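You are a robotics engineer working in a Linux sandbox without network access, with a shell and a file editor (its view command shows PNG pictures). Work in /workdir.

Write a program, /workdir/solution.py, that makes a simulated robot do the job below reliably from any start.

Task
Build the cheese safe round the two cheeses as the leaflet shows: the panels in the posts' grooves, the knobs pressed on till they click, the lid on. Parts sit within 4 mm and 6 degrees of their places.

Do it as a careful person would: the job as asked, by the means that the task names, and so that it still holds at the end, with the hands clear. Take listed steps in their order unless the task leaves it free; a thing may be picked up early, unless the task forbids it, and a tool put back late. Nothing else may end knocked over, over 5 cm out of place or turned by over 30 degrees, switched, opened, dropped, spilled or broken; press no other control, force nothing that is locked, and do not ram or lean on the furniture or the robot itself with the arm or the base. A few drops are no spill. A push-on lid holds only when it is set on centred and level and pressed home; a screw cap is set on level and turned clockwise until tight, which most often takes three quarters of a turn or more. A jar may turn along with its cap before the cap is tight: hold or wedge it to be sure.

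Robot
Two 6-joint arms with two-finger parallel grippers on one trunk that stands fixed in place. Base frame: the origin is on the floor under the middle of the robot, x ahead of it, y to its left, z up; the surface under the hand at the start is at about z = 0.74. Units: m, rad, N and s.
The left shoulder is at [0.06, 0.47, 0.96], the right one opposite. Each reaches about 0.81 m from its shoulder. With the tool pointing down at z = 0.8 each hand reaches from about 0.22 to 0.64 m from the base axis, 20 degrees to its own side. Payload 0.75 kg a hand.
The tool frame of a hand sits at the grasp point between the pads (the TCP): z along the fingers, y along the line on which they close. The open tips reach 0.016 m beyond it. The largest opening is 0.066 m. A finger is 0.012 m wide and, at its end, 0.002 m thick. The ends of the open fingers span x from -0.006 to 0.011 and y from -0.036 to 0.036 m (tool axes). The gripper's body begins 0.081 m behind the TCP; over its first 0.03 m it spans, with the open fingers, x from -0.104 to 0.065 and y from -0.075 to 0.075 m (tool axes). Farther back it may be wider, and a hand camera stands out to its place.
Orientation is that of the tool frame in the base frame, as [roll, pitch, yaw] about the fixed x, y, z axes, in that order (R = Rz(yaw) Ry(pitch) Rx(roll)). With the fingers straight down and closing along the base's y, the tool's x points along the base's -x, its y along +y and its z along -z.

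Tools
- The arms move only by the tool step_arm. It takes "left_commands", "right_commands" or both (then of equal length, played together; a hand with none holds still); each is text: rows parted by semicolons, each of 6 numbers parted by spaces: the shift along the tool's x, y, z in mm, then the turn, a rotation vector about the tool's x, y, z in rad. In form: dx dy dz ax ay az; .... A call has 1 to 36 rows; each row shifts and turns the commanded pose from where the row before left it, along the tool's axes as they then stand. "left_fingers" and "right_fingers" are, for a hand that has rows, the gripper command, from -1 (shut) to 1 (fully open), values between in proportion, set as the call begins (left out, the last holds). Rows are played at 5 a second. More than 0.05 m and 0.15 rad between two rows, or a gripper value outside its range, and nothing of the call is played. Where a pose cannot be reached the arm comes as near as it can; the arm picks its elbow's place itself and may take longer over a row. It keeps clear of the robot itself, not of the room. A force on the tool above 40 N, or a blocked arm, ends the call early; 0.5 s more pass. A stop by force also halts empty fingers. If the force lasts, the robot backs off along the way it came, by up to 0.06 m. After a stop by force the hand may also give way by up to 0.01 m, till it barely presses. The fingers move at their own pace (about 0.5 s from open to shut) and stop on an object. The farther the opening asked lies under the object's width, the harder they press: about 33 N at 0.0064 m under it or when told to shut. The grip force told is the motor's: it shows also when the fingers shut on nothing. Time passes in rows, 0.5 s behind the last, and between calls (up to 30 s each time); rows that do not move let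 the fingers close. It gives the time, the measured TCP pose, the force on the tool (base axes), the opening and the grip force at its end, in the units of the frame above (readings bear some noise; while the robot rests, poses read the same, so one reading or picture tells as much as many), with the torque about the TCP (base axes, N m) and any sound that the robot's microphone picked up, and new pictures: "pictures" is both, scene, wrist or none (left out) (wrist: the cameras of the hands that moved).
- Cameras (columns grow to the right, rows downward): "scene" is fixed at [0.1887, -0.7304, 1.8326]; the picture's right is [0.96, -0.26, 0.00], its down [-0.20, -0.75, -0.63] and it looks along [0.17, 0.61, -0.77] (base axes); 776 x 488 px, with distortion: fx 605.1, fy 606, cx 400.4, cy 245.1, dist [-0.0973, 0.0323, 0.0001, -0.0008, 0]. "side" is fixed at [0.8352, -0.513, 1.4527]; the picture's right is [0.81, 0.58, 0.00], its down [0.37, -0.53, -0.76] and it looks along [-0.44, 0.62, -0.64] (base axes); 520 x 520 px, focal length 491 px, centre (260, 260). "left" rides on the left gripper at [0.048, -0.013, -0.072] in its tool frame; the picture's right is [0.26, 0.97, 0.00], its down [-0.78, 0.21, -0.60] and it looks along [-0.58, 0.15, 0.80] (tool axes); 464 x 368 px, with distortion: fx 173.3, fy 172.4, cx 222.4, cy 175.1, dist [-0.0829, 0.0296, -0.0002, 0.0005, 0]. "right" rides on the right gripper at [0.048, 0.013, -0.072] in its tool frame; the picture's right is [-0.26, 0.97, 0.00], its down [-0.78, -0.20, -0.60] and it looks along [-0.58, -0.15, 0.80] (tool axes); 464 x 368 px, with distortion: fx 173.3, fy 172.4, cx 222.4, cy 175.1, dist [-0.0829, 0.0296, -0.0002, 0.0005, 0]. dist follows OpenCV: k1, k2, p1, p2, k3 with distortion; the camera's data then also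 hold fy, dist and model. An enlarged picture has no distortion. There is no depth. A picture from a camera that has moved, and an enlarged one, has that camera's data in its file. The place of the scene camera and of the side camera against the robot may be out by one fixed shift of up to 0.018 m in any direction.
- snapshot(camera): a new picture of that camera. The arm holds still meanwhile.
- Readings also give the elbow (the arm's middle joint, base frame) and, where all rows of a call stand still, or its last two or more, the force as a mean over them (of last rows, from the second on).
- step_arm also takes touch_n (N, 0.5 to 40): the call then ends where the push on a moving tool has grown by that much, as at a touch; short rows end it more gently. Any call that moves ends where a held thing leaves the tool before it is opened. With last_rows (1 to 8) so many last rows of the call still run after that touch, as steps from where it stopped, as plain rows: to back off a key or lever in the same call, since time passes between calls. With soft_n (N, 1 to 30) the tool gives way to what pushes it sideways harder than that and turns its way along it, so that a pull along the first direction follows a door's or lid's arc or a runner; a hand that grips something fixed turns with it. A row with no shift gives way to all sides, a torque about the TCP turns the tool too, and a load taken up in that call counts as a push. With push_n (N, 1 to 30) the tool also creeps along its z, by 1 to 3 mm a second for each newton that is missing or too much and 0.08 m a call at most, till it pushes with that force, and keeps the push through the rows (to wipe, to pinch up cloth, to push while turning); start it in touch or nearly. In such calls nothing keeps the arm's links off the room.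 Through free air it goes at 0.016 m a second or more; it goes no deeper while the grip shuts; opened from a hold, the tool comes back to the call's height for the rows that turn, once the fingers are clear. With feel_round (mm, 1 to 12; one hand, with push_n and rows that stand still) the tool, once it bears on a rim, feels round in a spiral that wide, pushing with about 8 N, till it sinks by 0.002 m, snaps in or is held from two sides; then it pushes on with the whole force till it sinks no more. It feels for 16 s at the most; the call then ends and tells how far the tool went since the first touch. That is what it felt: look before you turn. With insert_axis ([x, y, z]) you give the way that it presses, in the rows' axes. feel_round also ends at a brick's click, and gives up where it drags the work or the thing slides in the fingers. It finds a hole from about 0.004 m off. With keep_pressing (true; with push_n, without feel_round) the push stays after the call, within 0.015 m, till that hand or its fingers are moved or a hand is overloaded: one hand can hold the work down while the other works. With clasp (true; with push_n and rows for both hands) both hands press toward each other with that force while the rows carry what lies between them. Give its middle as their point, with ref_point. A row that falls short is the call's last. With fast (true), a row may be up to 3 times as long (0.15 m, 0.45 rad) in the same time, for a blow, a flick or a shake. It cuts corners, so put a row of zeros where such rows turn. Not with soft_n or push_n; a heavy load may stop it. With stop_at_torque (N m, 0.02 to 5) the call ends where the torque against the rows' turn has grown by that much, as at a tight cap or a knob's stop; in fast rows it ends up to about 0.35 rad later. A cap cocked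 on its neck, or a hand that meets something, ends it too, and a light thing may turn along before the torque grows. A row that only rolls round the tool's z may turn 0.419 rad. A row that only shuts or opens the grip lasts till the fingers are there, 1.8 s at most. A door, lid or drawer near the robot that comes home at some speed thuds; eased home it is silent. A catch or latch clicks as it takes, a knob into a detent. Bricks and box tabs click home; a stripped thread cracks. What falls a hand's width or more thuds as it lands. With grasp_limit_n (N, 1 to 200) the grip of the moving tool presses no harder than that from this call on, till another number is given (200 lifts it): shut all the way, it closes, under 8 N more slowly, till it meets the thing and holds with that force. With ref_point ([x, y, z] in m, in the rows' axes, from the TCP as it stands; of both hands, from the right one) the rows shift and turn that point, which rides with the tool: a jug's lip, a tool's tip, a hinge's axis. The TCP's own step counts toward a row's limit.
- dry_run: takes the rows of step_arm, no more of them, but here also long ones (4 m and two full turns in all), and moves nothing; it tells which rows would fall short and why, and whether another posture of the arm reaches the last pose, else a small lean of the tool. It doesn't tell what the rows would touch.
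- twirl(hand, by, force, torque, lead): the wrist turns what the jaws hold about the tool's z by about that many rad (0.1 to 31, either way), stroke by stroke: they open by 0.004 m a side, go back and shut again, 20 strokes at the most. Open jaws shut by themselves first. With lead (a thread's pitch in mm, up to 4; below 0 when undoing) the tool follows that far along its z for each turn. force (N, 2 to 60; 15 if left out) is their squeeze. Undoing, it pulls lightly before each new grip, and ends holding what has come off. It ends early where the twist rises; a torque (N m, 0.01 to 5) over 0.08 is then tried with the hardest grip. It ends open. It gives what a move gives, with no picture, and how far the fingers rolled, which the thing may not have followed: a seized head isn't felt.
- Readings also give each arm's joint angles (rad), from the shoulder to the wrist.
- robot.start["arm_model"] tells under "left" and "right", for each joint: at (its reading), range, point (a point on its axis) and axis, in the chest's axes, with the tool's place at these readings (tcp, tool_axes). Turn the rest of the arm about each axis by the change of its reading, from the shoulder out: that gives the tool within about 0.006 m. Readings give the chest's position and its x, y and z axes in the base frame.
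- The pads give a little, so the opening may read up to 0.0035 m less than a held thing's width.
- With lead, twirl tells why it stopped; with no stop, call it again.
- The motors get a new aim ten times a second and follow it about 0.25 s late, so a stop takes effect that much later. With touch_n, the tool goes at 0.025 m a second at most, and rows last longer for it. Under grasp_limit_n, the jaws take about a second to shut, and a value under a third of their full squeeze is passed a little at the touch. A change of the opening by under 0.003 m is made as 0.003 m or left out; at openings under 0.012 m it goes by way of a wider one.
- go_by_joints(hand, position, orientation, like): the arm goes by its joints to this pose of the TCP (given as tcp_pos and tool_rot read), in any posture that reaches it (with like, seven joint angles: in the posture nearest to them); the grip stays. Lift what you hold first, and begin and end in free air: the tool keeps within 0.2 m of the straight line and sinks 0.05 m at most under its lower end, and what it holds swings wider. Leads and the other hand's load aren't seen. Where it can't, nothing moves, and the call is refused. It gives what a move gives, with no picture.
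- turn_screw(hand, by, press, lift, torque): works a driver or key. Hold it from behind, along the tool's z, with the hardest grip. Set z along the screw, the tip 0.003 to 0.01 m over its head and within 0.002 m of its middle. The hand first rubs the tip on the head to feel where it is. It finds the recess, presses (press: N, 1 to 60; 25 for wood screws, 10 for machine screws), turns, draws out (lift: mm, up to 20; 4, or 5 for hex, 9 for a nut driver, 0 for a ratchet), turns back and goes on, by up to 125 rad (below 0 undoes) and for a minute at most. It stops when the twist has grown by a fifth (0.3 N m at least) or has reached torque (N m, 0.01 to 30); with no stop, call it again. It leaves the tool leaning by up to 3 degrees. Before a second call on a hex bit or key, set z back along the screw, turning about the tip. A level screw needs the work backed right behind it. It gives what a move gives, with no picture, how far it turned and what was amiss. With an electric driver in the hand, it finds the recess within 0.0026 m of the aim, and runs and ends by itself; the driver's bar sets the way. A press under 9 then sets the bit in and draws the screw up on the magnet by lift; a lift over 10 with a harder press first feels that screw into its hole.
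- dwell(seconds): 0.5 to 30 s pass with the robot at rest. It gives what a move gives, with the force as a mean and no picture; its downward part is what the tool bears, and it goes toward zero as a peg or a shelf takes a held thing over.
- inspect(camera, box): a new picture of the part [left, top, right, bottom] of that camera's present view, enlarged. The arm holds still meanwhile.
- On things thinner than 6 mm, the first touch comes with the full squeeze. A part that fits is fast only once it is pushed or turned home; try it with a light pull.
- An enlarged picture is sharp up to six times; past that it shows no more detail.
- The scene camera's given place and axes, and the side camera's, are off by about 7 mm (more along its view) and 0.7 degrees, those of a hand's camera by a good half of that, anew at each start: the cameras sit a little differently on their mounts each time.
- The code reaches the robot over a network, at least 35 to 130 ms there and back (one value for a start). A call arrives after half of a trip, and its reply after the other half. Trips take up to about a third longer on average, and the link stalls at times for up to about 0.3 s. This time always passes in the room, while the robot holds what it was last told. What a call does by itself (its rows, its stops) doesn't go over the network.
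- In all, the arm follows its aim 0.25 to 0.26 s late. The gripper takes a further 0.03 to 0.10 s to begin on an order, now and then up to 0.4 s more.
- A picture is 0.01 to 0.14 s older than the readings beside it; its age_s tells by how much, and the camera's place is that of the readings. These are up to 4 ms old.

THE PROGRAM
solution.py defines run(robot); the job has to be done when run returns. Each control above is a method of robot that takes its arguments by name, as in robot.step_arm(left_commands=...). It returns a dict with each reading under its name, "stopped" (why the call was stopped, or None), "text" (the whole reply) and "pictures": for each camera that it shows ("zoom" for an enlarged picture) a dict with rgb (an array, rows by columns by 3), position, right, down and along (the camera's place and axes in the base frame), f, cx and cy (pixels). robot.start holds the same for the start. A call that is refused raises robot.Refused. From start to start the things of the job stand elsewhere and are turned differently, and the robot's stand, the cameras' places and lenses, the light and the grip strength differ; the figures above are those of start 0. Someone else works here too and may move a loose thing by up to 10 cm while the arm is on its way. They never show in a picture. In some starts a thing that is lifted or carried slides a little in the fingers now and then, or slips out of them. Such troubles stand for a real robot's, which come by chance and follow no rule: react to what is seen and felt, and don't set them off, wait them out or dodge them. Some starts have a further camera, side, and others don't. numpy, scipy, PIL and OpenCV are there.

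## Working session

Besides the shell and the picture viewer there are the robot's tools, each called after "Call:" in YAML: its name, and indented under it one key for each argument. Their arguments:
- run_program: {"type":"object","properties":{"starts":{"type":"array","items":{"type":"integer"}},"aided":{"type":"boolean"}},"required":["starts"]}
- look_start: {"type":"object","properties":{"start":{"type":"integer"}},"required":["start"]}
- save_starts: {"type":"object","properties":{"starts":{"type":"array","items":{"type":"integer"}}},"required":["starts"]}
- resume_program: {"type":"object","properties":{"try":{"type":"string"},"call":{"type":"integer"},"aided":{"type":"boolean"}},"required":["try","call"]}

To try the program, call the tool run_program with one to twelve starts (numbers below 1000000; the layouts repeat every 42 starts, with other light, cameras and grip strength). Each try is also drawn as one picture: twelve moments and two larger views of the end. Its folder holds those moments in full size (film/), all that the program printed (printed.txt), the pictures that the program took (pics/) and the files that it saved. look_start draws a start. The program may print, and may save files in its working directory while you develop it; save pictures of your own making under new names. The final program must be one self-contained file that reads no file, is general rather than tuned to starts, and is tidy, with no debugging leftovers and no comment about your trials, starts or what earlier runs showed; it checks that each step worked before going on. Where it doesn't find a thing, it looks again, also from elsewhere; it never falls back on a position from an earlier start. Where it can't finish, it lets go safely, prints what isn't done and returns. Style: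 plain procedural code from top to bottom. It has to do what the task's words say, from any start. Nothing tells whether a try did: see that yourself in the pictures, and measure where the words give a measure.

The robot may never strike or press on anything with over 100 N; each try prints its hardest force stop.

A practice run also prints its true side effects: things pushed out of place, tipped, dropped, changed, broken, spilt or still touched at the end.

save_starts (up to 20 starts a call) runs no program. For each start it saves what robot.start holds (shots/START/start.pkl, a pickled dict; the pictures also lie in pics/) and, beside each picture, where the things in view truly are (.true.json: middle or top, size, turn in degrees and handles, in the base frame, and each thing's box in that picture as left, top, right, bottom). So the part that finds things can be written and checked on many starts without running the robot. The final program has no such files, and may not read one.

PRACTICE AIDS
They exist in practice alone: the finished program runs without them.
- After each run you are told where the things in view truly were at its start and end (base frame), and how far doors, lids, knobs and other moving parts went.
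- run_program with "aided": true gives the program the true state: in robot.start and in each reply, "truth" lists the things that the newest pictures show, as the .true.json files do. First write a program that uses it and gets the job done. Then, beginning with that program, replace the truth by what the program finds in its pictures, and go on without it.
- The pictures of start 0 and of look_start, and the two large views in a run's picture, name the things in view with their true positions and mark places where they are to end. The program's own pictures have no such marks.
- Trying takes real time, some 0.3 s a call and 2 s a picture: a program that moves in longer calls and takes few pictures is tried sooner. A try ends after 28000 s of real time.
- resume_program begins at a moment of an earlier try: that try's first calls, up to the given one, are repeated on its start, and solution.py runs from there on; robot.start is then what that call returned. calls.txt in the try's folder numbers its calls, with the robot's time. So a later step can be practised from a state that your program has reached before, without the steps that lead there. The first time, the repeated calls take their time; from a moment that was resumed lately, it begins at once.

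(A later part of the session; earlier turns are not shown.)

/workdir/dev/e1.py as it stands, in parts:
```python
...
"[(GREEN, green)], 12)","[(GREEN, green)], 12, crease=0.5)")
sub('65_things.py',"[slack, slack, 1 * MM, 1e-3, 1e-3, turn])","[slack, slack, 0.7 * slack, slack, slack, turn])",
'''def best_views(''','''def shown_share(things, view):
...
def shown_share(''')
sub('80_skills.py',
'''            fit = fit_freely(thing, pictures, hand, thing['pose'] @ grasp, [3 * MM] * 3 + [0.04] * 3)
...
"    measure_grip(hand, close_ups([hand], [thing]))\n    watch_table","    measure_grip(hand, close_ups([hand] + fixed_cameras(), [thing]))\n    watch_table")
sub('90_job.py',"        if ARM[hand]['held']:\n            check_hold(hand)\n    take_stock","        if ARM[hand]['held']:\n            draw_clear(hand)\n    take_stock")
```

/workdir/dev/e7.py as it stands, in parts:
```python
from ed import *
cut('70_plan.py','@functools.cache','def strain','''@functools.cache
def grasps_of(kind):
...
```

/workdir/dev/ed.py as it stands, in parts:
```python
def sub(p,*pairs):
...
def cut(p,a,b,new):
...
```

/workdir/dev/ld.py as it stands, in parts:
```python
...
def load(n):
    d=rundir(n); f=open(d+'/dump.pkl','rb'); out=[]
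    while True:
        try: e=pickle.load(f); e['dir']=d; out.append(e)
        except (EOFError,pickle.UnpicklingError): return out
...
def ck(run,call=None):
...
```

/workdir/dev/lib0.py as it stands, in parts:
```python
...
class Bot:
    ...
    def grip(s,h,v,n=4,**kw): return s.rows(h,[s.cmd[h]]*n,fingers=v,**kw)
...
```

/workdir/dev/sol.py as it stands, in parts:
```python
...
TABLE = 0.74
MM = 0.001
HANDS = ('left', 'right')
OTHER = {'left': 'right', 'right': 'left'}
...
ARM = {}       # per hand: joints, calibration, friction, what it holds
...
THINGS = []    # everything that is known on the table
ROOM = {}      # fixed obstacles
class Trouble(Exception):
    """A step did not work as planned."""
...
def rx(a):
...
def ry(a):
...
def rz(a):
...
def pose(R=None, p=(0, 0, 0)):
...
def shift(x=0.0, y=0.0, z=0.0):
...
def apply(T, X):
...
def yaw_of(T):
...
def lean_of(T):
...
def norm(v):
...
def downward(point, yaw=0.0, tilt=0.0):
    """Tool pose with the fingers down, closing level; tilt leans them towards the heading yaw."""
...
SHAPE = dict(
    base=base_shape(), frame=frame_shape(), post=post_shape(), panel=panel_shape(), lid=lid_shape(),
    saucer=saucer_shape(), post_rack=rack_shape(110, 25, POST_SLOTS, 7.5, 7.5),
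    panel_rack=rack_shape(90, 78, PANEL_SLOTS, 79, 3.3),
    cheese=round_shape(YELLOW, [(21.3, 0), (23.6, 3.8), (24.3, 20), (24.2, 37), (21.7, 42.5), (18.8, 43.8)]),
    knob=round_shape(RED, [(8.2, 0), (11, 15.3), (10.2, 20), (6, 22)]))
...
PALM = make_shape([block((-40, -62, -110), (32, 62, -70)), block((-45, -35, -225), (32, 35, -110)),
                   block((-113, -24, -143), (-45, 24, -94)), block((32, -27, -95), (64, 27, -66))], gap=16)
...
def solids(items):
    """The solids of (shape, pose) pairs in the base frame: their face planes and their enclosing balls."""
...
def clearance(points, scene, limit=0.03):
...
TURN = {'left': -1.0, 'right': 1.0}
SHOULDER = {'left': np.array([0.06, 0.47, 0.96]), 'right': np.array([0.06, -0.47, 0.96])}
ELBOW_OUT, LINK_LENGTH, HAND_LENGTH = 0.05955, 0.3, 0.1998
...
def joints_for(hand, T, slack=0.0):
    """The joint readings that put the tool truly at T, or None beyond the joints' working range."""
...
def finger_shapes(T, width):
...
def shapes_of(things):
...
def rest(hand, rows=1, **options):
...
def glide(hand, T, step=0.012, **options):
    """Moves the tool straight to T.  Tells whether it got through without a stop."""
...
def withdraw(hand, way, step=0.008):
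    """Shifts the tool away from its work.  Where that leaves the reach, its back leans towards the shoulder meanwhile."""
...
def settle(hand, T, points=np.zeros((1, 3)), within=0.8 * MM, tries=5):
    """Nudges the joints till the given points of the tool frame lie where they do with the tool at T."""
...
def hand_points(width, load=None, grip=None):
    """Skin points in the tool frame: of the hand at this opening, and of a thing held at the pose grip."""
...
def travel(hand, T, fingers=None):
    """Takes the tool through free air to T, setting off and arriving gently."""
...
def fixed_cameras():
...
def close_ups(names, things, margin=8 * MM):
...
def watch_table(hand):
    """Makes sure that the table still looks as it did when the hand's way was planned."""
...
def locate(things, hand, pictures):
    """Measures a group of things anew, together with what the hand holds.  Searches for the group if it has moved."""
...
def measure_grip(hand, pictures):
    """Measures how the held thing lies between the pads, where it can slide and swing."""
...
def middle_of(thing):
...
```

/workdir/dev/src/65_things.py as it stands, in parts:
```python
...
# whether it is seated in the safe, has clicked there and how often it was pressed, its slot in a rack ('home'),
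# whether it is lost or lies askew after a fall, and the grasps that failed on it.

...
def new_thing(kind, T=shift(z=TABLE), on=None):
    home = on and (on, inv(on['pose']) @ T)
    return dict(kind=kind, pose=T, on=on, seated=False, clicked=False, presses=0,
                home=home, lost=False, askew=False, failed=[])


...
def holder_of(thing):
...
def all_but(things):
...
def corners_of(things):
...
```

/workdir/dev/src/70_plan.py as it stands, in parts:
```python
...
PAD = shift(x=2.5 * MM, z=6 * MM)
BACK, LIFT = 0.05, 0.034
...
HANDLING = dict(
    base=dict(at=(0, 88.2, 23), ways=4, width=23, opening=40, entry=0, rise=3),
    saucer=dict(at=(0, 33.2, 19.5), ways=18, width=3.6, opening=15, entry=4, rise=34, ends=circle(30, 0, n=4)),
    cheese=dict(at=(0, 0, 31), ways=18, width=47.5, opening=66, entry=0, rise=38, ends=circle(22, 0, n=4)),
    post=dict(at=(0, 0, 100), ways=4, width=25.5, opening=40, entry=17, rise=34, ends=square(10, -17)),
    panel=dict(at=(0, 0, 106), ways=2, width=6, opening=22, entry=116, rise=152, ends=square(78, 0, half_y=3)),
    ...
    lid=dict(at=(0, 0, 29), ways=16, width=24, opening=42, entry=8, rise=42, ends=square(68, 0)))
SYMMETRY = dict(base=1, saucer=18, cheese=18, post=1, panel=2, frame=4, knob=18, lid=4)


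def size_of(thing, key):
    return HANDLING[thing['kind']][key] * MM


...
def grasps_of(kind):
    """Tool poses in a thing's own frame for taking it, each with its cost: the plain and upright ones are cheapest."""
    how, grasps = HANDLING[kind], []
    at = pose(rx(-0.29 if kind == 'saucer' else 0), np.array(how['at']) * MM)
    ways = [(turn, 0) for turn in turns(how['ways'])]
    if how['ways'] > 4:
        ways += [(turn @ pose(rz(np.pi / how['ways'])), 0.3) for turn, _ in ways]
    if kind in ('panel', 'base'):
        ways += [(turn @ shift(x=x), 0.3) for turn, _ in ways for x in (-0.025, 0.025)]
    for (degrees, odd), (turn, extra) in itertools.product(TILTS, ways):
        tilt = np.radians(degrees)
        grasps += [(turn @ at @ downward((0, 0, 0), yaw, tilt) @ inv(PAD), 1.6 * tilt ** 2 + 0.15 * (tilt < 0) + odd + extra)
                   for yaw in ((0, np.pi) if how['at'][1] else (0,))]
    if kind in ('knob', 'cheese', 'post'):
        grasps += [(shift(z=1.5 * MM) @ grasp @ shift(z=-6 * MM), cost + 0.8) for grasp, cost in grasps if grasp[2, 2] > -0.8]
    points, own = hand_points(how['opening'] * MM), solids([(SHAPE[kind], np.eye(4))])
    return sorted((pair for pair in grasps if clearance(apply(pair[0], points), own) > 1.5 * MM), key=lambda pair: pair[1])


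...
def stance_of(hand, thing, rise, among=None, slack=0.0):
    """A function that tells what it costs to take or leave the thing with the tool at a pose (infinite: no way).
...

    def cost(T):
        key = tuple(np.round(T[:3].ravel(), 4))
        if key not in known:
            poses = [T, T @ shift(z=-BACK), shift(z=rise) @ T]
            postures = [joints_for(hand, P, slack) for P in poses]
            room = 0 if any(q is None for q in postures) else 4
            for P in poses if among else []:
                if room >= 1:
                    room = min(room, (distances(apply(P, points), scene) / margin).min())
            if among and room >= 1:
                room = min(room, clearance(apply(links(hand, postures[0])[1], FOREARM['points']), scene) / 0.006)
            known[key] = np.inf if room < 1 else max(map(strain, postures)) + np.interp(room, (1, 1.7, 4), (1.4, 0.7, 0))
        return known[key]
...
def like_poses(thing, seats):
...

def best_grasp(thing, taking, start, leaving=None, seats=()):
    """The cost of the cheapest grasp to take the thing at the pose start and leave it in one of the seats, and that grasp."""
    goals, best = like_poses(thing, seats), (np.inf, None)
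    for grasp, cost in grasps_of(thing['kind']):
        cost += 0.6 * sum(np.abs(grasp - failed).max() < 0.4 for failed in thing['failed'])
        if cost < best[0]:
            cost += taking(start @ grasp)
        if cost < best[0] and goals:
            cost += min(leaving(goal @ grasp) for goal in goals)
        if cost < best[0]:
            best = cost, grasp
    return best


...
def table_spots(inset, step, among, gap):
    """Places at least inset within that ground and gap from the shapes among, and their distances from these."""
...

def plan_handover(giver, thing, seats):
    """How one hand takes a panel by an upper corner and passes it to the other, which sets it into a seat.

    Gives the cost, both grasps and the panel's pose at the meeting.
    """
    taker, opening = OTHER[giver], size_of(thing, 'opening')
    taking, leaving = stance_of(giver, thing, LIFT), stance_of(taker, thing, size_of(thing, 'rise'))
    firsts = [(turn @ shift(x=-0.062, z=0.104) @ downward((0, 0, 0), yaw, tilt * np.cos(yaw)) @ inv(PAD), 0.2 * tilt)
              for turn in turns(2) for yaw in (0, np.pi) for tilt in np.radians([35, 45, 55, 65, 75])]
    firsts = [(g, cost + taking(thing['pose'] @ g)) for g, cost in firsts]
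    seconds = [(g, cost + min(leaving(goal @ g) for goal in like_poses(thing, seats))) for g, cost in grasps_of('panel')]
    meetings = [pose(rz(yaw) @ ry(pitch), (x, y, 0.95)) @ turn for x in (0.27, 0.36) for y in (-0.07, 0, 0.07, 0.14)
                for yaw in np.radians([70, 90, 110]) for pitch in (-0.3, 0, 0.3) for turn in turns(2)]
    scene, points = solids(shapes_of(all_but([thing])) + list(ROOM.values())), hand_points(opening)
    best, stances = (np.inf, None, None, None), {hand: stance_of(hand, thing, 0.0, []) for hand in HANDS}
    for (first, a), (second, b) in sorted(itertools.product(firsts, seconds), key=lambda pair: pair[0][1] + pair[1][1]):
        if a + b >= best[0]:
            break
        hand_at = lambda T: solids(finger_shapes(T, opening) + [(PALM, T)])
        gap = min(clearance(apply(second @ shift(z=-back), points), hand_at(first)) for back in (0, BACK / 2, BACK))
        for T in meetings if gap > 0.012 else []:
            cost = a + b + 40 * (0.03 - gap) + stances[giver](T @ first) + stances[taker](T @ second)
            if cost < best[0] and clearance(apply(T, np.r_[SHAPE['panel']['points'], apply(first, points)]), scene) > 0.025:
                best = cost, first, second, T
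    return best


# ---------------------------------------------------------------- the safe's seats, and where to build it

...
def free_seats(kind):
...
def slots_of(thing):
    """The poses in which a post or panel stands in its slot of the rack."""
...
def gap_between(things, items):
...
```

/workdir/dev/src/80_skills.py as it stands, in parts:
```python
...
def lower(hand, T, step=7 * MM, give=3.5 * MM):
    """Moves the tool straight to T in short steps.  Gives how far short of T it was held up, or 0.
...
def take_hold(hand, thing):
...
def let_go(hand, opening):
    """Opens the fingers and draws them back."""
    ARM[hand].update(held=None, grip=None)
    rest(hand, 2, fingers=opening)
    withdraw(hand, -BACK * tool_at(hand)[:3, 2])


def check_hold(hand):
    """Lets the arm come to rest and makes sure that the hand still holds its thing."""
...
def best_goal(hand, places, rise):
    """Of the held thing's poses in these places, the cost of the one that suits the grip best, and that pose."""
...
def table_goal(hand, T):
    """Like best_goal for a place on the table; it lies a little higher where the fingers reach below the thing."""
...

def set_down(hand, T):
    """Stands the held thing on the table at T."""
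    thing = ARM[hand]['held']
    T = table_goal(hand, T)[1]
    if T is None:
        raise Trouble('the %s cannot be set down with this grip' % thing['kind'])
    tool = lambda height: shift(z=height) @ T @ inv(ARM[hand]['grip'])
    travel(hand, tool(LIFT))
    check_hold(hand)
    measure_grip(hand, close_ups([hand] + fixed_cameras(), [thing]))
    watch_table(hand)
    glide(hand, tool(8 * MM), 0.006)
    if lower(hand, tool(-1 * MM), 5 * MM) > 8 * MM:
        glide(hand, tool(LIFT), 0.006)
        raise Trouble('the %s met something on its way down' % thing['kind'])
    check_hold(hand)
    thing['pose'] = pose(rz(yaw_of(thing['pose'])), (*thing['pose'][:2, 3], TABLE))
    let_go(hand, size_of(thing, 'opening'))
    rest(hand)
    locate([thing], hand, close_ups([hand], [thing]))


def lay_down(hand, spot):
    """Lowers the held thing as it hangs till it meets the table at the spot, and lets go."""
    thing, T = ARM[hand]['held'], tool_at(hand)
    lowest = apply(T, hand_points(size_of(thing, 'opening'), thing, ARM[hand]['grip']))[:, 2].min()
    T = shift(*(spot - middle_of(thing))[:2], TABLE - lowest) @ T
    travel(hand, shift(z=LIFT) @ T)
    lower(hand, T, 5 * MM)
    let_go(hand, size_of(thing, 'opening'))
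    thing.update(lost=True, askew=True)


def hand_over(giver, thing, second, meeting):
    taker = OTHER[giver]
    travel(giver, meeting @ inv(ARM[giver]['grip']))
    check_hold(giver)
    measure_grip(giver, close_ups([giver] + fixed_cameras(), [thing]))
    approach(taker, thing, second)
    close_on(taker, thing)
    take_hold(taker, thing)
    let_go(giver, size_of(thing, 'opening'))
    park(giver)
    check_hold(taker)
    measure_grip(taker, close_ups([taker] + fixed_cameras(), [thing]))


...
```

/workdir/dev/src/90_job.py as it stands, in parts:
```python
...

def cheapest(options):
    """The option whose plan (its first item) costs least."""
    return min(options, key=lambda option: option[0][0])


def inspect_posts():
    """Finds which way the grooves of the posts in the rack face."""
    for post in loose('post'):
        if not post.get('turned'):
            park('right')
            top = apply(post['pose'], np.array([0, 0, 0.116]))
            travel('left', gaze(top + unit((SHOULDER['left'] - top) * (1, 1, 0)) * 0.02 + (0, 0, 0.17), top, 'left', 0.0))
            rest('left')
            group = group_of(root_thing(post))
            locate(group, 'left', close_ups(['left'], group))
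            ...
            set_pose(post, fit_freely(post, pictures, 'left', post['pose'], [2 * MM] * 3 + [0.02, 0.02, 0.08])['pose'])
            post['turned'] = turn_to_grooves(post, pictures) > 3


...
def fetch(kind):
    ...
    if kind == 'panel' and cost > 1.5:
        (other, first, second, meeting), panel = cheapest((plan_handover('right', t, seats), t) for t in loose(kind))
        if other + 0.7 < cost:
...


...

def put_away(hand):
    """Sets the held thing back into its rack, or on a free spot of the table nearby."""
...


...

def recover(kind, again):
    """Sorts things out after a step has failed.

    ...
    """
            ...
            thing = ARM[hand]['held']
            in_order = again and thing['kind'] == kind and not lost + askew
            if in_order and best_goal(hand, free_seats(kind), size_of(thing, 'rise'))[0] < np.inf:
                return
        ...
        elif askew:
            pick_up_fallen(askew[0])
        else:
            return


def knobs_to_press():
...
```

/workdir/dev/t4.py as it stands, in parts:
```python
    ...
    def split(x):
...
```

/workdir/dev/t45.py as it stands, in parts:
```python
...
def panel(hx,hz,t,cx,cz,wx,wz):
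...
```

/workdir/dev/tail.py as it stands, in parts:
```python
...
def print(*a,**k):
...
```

```bash
cd /workdir/dev; cp -r src /tmp/src_029; mkdir -p bak; cp -r src bak/src_029; cat > src/87_right.py <<'E'
# ---------------------------------------------------------------- setting upright what has fallen
# Knobs, cheeses and posts are turned over in steps, being laid down and taken anew.  Per kind: the heights on its
# axis (mm) at which it is taken for that, and the leans in which it can rest.  Panels and saucers change hands.

TURNED_OVER = dict(knob=((15, 12), (0, np.pi / 2, np.pi)), cheese=((22, 15, 29), (0, np.pi / 2, np.pi)),
                   post=((100, 62, 24), (0, np.pi / 2)))


@functools.cache
def grasps_across(kind):
    """Grasps from any direction that close along the thing's y, with their costs."""
    grasps = [(shift(z=z * MM) @ downward((0, 0, 0), yaw, tilt) @ shift(z=-back * MM) @ inv(PAD), 0.15 * back + 0.1 * k)
              for k, z in enumerate(TURNED_OVER[kind][0]) for yaw in (0, np.pi) for back in (0, 5)
              for tilt in np.radians(np.arange(-180, 180, 15 if kind == 'post' else 10))]
    return clear_of_thing(kind, grasps)


@functools.cache
def panel_grasps(flat):
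    """Grasps all round a panel's border: by its faces or, if the panel lies flat, across the border's width."""
    if flat:
        spots = [shift(x, 0, 0.0485) @ pose(rx(np.pi / 2)) for x in (0, 0.035)] + [pose(ry(np.pi / 2) @ rx(np.pi / 2), (0.0693, 0, 0))]
        grasps = [(spot @ shift(z=-1.2 * MM) @ downward((0, 0, 0), yaw, tilt) @ shift(z=-(10 + 5 * abs(tilt)) * MM) @ inv(PAD), 3 * abs(tilt))
                  for spot in spots for yaw in (0, np.pi) for tilt in (0, 0.2, -0.2, 0.4, -0.4)]
    else:
        grasps = [(shift(x * MM, 0, z * MM) @ downward((0, 0, 0), yaw, -tilt * np.cos(yaw)) @ inv(PAD), x / 200)
                  for x, z in ((0, 48.5), (32, 48.5), (62, 46.5), (71, 50), (70, 25), (70, 0))
                  for yaw in (0, np.pi) for tilt in np.radians(np.arange(-45, 136, 15))]
    flips = [shift(z=57.5 * MM) @ pose(R) for R in (np.eye(3), rx(np.pi), ry(np.pi), rz(np.pi))]
    grasps = [(flip @ grasp, cost) for flip in flips for grasp, cost in grasps]
    return grasps if flat else clear_of_thing('panel', grasps)


def fallen_grasps(thing):
    if thing['kind'] == 'panel':
        return panel_grasps(toppled(thing))
    if toppled(thing):
        return [(turn @ pose(rx(np.pi), (0, 0, 5 * MM)) @ downward((0, 0, 0), 0, tilt) @ shift(z=-10 * MM) @ inv(PAD), 0)
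                for turn in turns(12) for tilt in (0, 0.35, 0.7, -0.35)]
    return grasps_of(thing['kind'])


def resting_poses(hand, thing, leans):
    """Poses in which the thing rests in one of these leans, in open places of the table within the hand's reach."""
    others, shape, spots = shapes_of(all_but([thing])), SHAPE[thing['kind']], []
    free, room = table_spots(0.03, 0.015, others, 0.04)
    stretch = np.abs(norm((free - SHOULDER[hand])[:, :2]) - 0.45)
    for spot in free[np.argsort(np.maximum(stretch, 0.12) - 2 * room)]:
        spots += [spot] * (len(spots) < 7 and all(norm(spot - other) > 0.05 for other in spots))
    poses, scene = [], solids(others)
    for spot, turn, lean in itertools.product(spots, turns(12), leans):
        corners = apply(turn @ pose(ry(lean)), shape['corners'])
        poses.append(shift(*spot - (*corners.mean(0)[:2], corners[:, 2].min())) @ turn @ pose(ry(lean)))
    return [T for T in poses if clearance(apply(T, shape['points']), scene) > 0.012]


def ways_up(hand, thing):
    """What it costs to get a thing upright: from each of its resting poses, and from each grasp across it."""
    stance, slots, grasps = stance_of(hand, thing, LIFT), slots_of(thing), grasps_across(thing['kind'])
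    poses = slots + resting_poses(hand, thing, TURNED_OVER[thing['kind']][1])
    steps = np.reshape([stance(T @ grasp) + cost / 2 for T in poses for grasp, cost in grasps], (len(poses), len(grasps)))
    rest_cost = np.array([0 if k < len(slots) or not slots and T[2, 2] > 0.9 else np.inf for k, T in enumerate(poses)])
    for _ in range(4):
        grasp_cost = (steps + rest_cost[:, None]).min(0, initial=np.inf)
        rest_cost = np.minimum(rest_cost, 3 + (steps + grasp_cost).min(1))
    return list(zip(poses, rest_cost))[len(slots):], [(grasp, cost / 2 + more) for (grasp, cost), more in zip(grasps, grasp_cost)]


def upright_places(hand, thing):
    return slots_of(thing) or resting_poses(hand, thing, [0])[::12]


def plan_passing(giver, thing, grasps):
    """A handover, in any attitude, after which the other hand can set the thing upright."""
    places = upright_places(OTHER[giver], thing) + free_seats(thing['kind']) * (thing['kind'] == 'panel')
    random = np.random.default_rng(0)
    meetings = [pose(R, random.uniform((0.33, -0.15, 0.98), (0.45, 0.15, 1.08))) @ shift(*-middle_of(new_thing(thing['kind'], np.eye(4))))
                for R in Rotation.random(1200, random).as_matrix()]
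    return plan_handover(giver, thing, places, grasps, meetings)


def plan_righting(hand, thing, slack):
    """The cost of the cheapest grasp on a fallen thing from which it can be brought upright, and that grasp."""
    taking, T = stance_of(hand, thing, LIFT, slack=slack), thing['pose']
    if thing['kind'] in TURNED_OVER:
        rolls = sorted(turns(4 if thing['kind'] == 'post' else 36), key=lambda roll: abs((T @ roll)[2, 1]))
        rolls = rolls if abs(T[2, 2]) > 0.8 or thing['kind'] == 'post' else rolls[:6]
        reached = [roll @ grasp for roll in rolls for grasp, _ in grasps_across(thing['kind'])]
        if any(taking(T @ grasp) < np.inf for grasp in reached):
            grasps = [(roll @ grasp, cost + 3 * abs((T @ roll)[2, 1])) for grasp, cost in ways_up(hand, thing)[1] for roll in rolls]
            return best_grasp(thing, taking, T, grasps=grasps)
        return np.inf, None
    upright = slots_of(thing) or [shift(*middle_of(thing)[:2], TABLE) @ turn for turn in turns(4)]
    best = best_grasp(thing, taking, T, stance_of(hand, thing, LIFT, None if thing['home'] else []), upright, fallen_grasps(thing))
    if best[0] > 5 and thing['kind'] in TOPPLED:
        grasps = sorted((best_grasp(thing, taking, T, grasps=[pair])[::-1] for pair in fallen_grasps(thing)), key=lambda pair: pair[1])
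        cost, grasp = plan_passing(hand, thing, grasps[:24])[:2]
        best = min(best, (cost + 3, grasp), key=lambda plan: plan[0])
    return best


def pick_up_fallen(thing):
    for slack in (0.0, 0.05):
        (_, grasp), hand = cheapest((plan_righting(hand, thing, slack), hand) for hand in HANDS)
        if grasp is not None:
            thing['turned'] = False
            return pick(hand, thing, grasp)
    raise Trouble('the fallen %s cannot be taken' % thing['kind'])


def standing_place(hand):
    """A pose nearby in which the held thing can be stood on the table with the present grip, or None."""
    thing = ARM[hand]['held']
    half, others = np.abs(SHAPE[thing['kind']]['corners'][:, :2]).max(), shapes_of(all_but([thing]))
    spots, room = table_spots(0.6 * half - 0.018, 0.012, others, half + 0.01)
    liking = norm(spots - thing['pose'][:3, 3]) + 8 * np.maximum(0, half + 0.04 - room)
    spots = spots[np.argsort(liking)[:300 if ARM[hand]['grip'][2, 2] < -0.5 else 0]]
    for limit, spot, turn in itertools.product((3, 8), spots, (0, 0.2, -0.2, 0.4, -0.4) if half > 0.05 else (0,)):
        T = pose(rz(yaw_of(thing['pose']) + turn), spot)
        if gap_between([new_thing(thing['kind'], T)], others) > 8 * MM and table_goal(hand, T)[0] < limit:
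            return T
    return None


def next_rest(hand):
    """The resting pose that the held thing can be laid in with the present grip and is soonest upright from, or None."""
    thing, grasp = ARM[hand]['held'], inv(ARM[hand]['grip'])
    roll = np.arctan2(grasp[0, 1], grasp[1, 1])
    roll = np.round(roll * 2 / np.pi) * np.pi / 2 if thing['kind'] == 'post' else roll
    poses = [(T @ pose(rz(roll + flip)), cost) for T, cost in ways_up(hand, thing)[0] for flip in (0, np.pi) if cost < np.inf]
    options = [(np.inf, None)]
    for slack, height, extra in ((0.0, 0, 0), (0.05, 3 * MM, 1.5), (0.05, 7 * MM, 4)):
        stance = stance_of(hand, thing, LIFT, slack=slack)
        options += [(cost + extra + stance(shift(z=height) @ T @ grasp), T) for T, cost in poses]
    return min(options, key=lambda option: option[0])[1]


def put_away(hand):
    """Sets the held thing into its rack or on the table.  If the grip does not allow that, the other hand takes it."""
    thing = ARM[hand]['held']
    if best_goal(hand, slots_of(thing), LIFT)[1] is not None:
        return set_into(hand, thing['home'][0], slots_of(thing), LIFT, 17 * MM)
    T = next_rest(hand) if thing['kind'] in TURNED_OVER else None
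    if T is not None:
        return lay_down(hand, T)
    T = None if thing['home'] else standing_place(hand)
    if T is not None:
        return set_down(hand, T)
    _, _, second, meeting = plan_passing(hand, thing, [(inv(ARM[hand]['grip']), 0)] * (thing['kind'] in TOPPLED))
    if second is not None:
        return hand_over(hand, thing, second, meeting)
    for T in resting_poses(hand, thing, [0])[:1]:
        return lay_down(hand, shift(*(T[:3, 3] - middle_of(thing))) @ thing['pose'])
    raise Trouble('there is no room to set the %s down' % thing['kind'])
E
python - <<'E'
from ed import *
cut('90_job.py','def put_away(hand):','def recover(','')
cut('90_job.py','def cheapest(options):','def inspect_posts','')
sub('90_job.py','''    while True:
        hand, lost''','''    for _ in range(16):
        hand, lost''','''and not lost + askew
''','''and not lost + askew and (kind != 'post' or thing['turned'])
''','''            pick_up_fallen(askew[0])
        else:
            return
''','''            pick_up_fallen(askew[0])
        else:
            return
    raise Trouble('things do not get sorted out')
''',"post.get('turned')","post['turned']")
sub('65_things.py',"home=home, lost=False, askew=False, failed=[])","home=home, lost=False, askew=False, turned=False, failed=[])",
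"# whether it is lost or lies askew after a fall, and the grasps that failed on it.","# whether it is lost or lies askew after a fall, whether a post's model is turned to its grooves, and the grasps that\n# failed on it.")
sub('70_plan.py','''def size_of(thing, key):
    return HANDLING[thing['kind']][key] * MM
''','''def toppled(thing):
    """Whether a panel lies flat or a saucer upside down; they are then taken in another way."""
    return thing['askew'] and dict(panel=abs(thing['pose'][2, 1]), saucer=-thing['pose'][2, 2]).get(thing['kind'], 0) > 0.8


def size_of(thing, key):
    return {**HANDLING[thing['kind']], **(TOPPLED[thing['kind']] if toppled(thing) else {})}[key] * MM


def cheapest(options):
    """The option whose plan (its first item) costs least."""
    return min(options, key=lambda option: option[0][0])
''','''SYMMETRY = dict(''','''TOPPLED = dict(panel=dict(width=18, opening=34), saucer=dict(width=59.5, opening=66))
SYMMETRY = dict(''',
'''    points, own = hand_points(how['opening'] * MM), solids([(SHAPE[kind], np.eye(4))])
    return sorted((pair for pair in grasps if clearance(apply(pair[0], points), own) > 1.5 * MM), key=lambda pair: pair[1])
''','''    return clear_of_thing(kind, grasps)


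def clear_of_thing(kind, grasps):
    """Those of the grasps in which the open hand does not touch the thing, the cheapest first."""
    points, own = hand_points(HANDLING[kind]['opening'] * MM), solids([(SHAPE[kind], np.eye(4))])
    return sorted((pair for pair in grasps if clearance(apply(pair[0], points), own) > 1.5 * MM), key=lambda pair: pair[1])
''','''def best_grasp(thing, taking, start, leaving=None, seats=()):''','''def best_grasp(thing, taking, start, leaving=None, seats=(), grasps=None):''',
'''    for grasp, cost in grasps_of(thing['kind']):
''','''    for grasp, cost in grasps or grasps_of(thing['kind']):
''','''    def cost(T):
        key = tuple(np.round(T[:3].ravel(), 4))
''','''    def cost(T):
        if T[2, 2] > 0.3 or (points @ T[2, :3]).min() + T[2, 3] < TABLE:
            return np.inf
        key = tuple(np.round(T[:3].ravel(), 4))
''')
cut('70_plan.py','def plan_handover(','# ---------------------------------------------------------------- the safe','''def plan_handover(giver, thing, seats, firsts, meetings):
    """How one hand, with one of the first grasps, passes a thing to the other, which sets it into a seat.

    Gives the cost, both grasps and that of the thing's poses for the meeting which suits best.
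    """
    taker, opening = OTHER[giver], size_of(thing, 'opening')
    leaving = stance_of(taker, dict(thing, askew=False), size_of(thing, 'rise'), shapes_of(all_but([thing])))
    firsts = [pair for pair in firsts if pair[1] < np.inf]
    seconds = [(g, cost + min([leaving(goal @ g) for goal in like_poses(thing, seats)], default=np.inf))
               for g, cost in grasps_of(thing['kind']) if firsts]
    scene = solids(shapes_of(all_but([thing])) + list(ROOM.values()))
    points, giving = hand_points(HANDLING[thing['kind']]['opening'] * MM), max(opening, ARM[giver]['width'] * (holder_of(thing) == giver))
    best, stances = (np.inf, None, None, None), {hand: stance_of(hand, thing, 0.0, []) for hand in HANDS}
    wrist_side = lambda T: TURN[giver] * (T[1, 3] - HAND_LENGTH * T[1, 2])
    for (first, a), (second, b) in sorted(itertools.product(firsts, seconds), key=lambda pair: pair[0][1] + pair[1][1]):
        if a + b >= best[0]:
            break
        other = solids(finger_shapes(first, giving) + [(PALM, first)])
        gap = min(clearance(apply(second @ shift(z=-back), points), other) for back in (0, BACK / 2, BACK))
        facing = (meetings[:, 2, :3] @ first[:3, 2] < 0.3) & (meetings[:, 2, :3] @ second[:3, 2] < 0.3) & (gap > 0.012)
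        for T in meetings[facing & (wrist_side((meetings @ first).T.swapaxes(0, 1)) < wrist_side((meetings @ second).T.swapaxes(0, 1)) - 0.12)]:
            cost = a + b + 40 * (0.03 - gap) + stances[giver](T @ first)
            if cost < best[0]:
                cost += stances[taker](T @ second)
            if cost < best[0] and clearance(apply(T, np.r_[SHAPE[thing['kind']]['points'], apply(first, points), apply(second, points)]), scene) > 0.025:
                best = cost, first, second, T
    return best


def plan_panel_feed(panel, seats):
    """The handover of a panel that the right hand takes out of the rack by an upper corner."""
    taking = stance_of('right', panel, LIFT)
    firsts = [(turn @ shift(x=-0.062, z=0.104) @ downward((0, 0, 0), yaw, tilt * np.cos(yaw)) @ inv(PAD), 0.2 * tilt)
              for turn in turns(2) for yaw in (0, np.pi) for tilt in np.radians([35, 45, 55, 65, 75])]
    meetings = [pose(rz(yaw) @ ry(pitch), (x, y, 0.95)) @ turn for x in (0.27, 0.36) for y in (-0.07, 0, 0.07, 0.14)
                for yaw in np.radians([70, 90, 110]) for pitch in (-0.3, 0, 0.3) for turn in turns(2)]
    return plan_handover('right', panel, seats, [(g, cost + taking(panel['pose'] @ g)) for g, cost in firsts], np.array(meetings))


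''')
sub('70_plan.py','''    wrist_side = lambda T: TURN[giver] * (T[1, 3] - HAND_LENGTH * T[1, 2])
''','','''        facing = (meetings[:, 2, :3] @ first[:3, 2] < 0.3) & (meetings[:, 2, :3] @ second[:3, 2] < 0.3) & (gap > 0.012)
        for T in meetings[facing & (wrist_side((meetings @ first).T.swapaxes(0, 1)) < wrist_side((meetings @ second).T.swapaxes(0, 1)) - 0.12)]:
''','''        wrists_apart = TURN[giver] * meetings[:, 1] @ (second - first) @ (0, 0, -HAND_LENGTH, 1) > 0.12
        pointing_down = np.maximum(meetings[:, 2] @ first[:, 2], meetings[:, 2] @ second[:, 2]) < 0.3
        for T in meetings[wrists_apart & pointing_down & (gap > 0.012)]:
''','''            if cost < best[0] and clearance(apply(T, np.r_[SHAPE[thing['kind']]['points'], apply(first, points), apply(second, points)]), scene) > 0.025:
''','''            if cost < best[0] and clearance(apply(T, np.r_[skin, apply(first, points), apply(second, points)]), scene) > 0.025:
''','''    scene = solids(shapes_of(all_but([thing])) + list(ROOM.values()))
    points, giving''','''    scene, skin = solids(shapes_of(all_but([thing])) + list(ROOM.values())), SHAPE[thing['kind']]['points']
    points, giving''')
sub('87_right.py','places, grasps, meetings)','places, grasps, np.array(meetings))')
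sub('90_job.py',"plan_handover('right', t, seats)","plan_panel_feed(t, seats)")
cut('80_skills.py','def lay_down(','def hand_over(','''def lay_down(hand, T):
    """Lowers the held thing, in the attitude and at the place of T, till it or the hand meets the table, and lets go."""
    thing = ARM[hand]['held']

    def tool(height):
        P = T @ inv(ARM[hand]['grip'])
        lowest = apply(P, hand_points(size_of(thing, 'opening'), thing, ARM[hand]['grip']))[:, 2].min()
        return shift(z=TABLE + height - lowest) @ P

    travel(hand, tool(LIFT))
    check_hold(hand)
    measure_grip(hand, close_ups([hand] + fixed_cameras(), [thing]))
    watch_table(hand)
    glide(hand, tool(8 * MM), 0.006)
    if thing['kind'] == 'post':
        settle(hand, tool(8 * MM), apply(ARM[hand]['grip'], SHAPE['post']['corners']))
    if lower(hand, tool(-1 * MM), 5 * MM) > 8 * MM:
        withdraw(hand, (0, 0, LIFT))
        raise Trouble('the %s met something on its way down' % thing['kind'])
    check_hold(hand)
    T = shift(*(middle_of(thing) - middle_of(dict(thing, pose=T)))[:2]) @ T
    thing.update(pose=shift(z=TABLE - corners_of([dict(thing, pose=T)])[:, 2].min()) @ T, askew=lean_of(T) > 0.06 or bool(thing['home']))
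    let_go(hand, size_of(thing, 'opening'))
    rest(hand)
    if not thing['askew']:
        locate([thing], hand, close_ups([hand], [thing]))


def set_down(hand, T):
    """Stands the held thing on the table at T, turned as suits the grip."""
    T = table_goal(hand, T)[1]
    if T is None:
        raise Trouble('the %s cannot be set down with this grip' % ARM[hand]['held']['kind'])
    lay_down(hand, T)


''')
s=open('src/80_skills.py').read()
i=s.index('def set_down(hand, T):\n    """Stands the held thing on the table at T."""'); j=s.index('def lay_down(')
open('src/80_skills.py','w').write(s[:i]+s[j:])
sub('80_skills.py','''    rest(hand, 2, fingers=opening)
    withdraw''','''    rest(hand, 2, fingers=max(opening, ARM[hand]['width'] + 11 * MM))
    withdraw''')
E
cat > t62.py <<'E'
from ld import *
# offline righting plan: RUN[:call] ...
def tl(T): return 'tool %.0f'%np.degrees(np.arccos(-T[2,2]))
def pick(h,t,g):
    T=t['pose']@g; ARM[h].update(q=joints_for(h,T,0.1),width=size_of(t,'width')); print('  pick',h,tl(T),'rel',tl(g),ARM[h]['q']); take_hold(h,t); ARM[h]['grip']=inv(g)
def lay_down(h,T):
    t=ARM[h]['held']; print('  lay',T[:3,3]*1000,'lean %.0f'%np.degrees(lean_of(T)),tl(T@inv(ARM[h]['grip'])),joints_for(h,T@inv(ARM[h]['grip']),.1))
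    if t['kind']=='knob' and 1<lean_of(T)<2: T=shift(z=-1.5*MM)@pose(Rotation.from_rotvec(0.18*np.cross(T[:3,2],(0,0,1))).as_matrix()@T[:3,:3],T[:3,3])
    t.update(pose=T,askew=lean_of(T)>.06 or bool(t['home'])); ARM[h].update(held=None)
def set_into(h,holder,seats,*a):
    t=ARM[h]['held']; c,T=best_goal(h,seats,LIFT); print('  into rack %.1f'%c,tl(T@inv(ARM[h]['grip']))); t.update(pose=T,on=holder); ARM[h].update(held=None)
def hand_over(h,t,g,m):
    o=OTHER[h]; print('  handover',m[:3,3]*1000,tl(m@inv(ARM[h]['grip'])),tl(m@g),joints_for(h,m@inv(ARM[h]['grip'])),joints_for(o,m@g)); ARM[h].update(held=None); ARM[o].update(held=t,grip=inv(g),width=.005); t['pose']=m
for f in (pick,lay_down,set_into,hand_over): setattr(sol,f.__name__,f)
sol.take_stock=lambda *a:[]
def trial(t):
    t0=time.time()
    try: sol.recover(t['kind'],True); print('  OK %.0fs'%(time.time()-t0)); return True
    except Trouble as e: print('  FAIL',e,'%.0fs'%(time.time()-t0))
if __name__=='__main__':
  for a in sys.argv[1:]:
    ck(*[f(x) for f,x in zip((str,int),a.split(':'))]); [t.setdefault('turned',False) for t in THINGS]
    t=[t for t in THINGS if t['askew']][0]; print(a,t['kind'],middle_of(t)*1000,'lean %.0f'%np.degrees(lean_of(t['pose'])),flush=True); trial(t)
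E
cd ..; python dev/build.py x_a.py; cd dev; (python t62.py 029_start206 028_start101 028_start112 028_start117 > /tmp/a.txt 2>&1 &  python t62.py 028_start164 028_start49 028_start81 028_start56 > /tmp/b.txt 2>&1; wait); cat /tmp/a.txt /tmp/b.txt
```

```text
2851 lines
imports ok
029_start206 cheese [672.02 172.7  764.78] lean 90
  FAIL the fallen cheese cannot be taken 0s
028_start101 knob [408.33  36.41 750.69] lean 80
  FAIL the fallen knob cannot be taken 0s
028_start112 knob [514.49 423.56 751.93] lean 178
  pick left tool 50 rel tool 130 [-0.24  0.89  1.49  0.94  1.29 -2.36]
  lay [408.37 477.72 751.  ] lean 90 tool 40 [-0.15  0.79  1.59  0.3   1.44  0.32]
  pick left tool 40 rel tool 40 [ 0.29  0.43  2.54 -2.09  0.6  -0.15]
  OK 38s
028_start117 knob [349.54 124.57 750.46] lean 177
  pick left tool 12 rel tool 170 [ 0.96  0.73  1.52 -0.23  0.99 -0.7 ]
  lay [545. 440. 762.] lean 180 tool 10 [ 0.14  0.76  1.45 -0.24  0.93 -1.33]
  pick left tool 50 rel tool 130 [-0.27  0.88  1.5   0.96  1.11 -2.32]
  lay [492.28 483.37 751.  ] lean 90 tool 40 [-0.32  0.64  1.93  1.09  0.74  0.83]
  pick left tool 40 rel tool 40 [ 0.22  0.93  1.27 -0.52  1.44  2.48]
  OK 66s
028_start164 post [385.18 260.79 773.49] lean 113
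  pick left tool 53 rel tool 60 [ 0.94  0.52  2.38 -1.91  0.79  2.89]
  into rack 0.0 tool 60
  OK 11s
028_start49 panel [363.93 -12.04 813.11] lean 24
  pick left tool 62 rel tool 60 [0.56 0.63 1.73 1.49 1.08 1.37]
  into rack 0.4 tool 60
  OK 0s
028_start81 panel [384.4  -48.42 817.96] lean 28
  pick left tool 52 rel tool 45 [0.66 0.84 1.44 1.13 1.01 1.76]
  into rack 1.1 tool 45
  OK 0s
028_start56 panel [ 487.16 -207.14  763.87] lean 82
  pick right tool 8 rel tool 90 [0.37 0.77 1.36 0.13 1.16 0.28]
  handover [ 369.58   55.17 1013.65] tool 47 tool 49 [0.9  0.35 1.38 0.83 1.02 1.37] [ 1.14 -0.2   1.94 -0.57  0.64 -1.19]
  OK 1s
```

```bash
cd /workdir; python dev/mt.py 4 290 029_start206:449 029_start206:451 029_start206:457 029_start206:436 028_start101:656 028_start101:664 029_start207:535 029_start207:543 && echo ok
```

```text
ok
```

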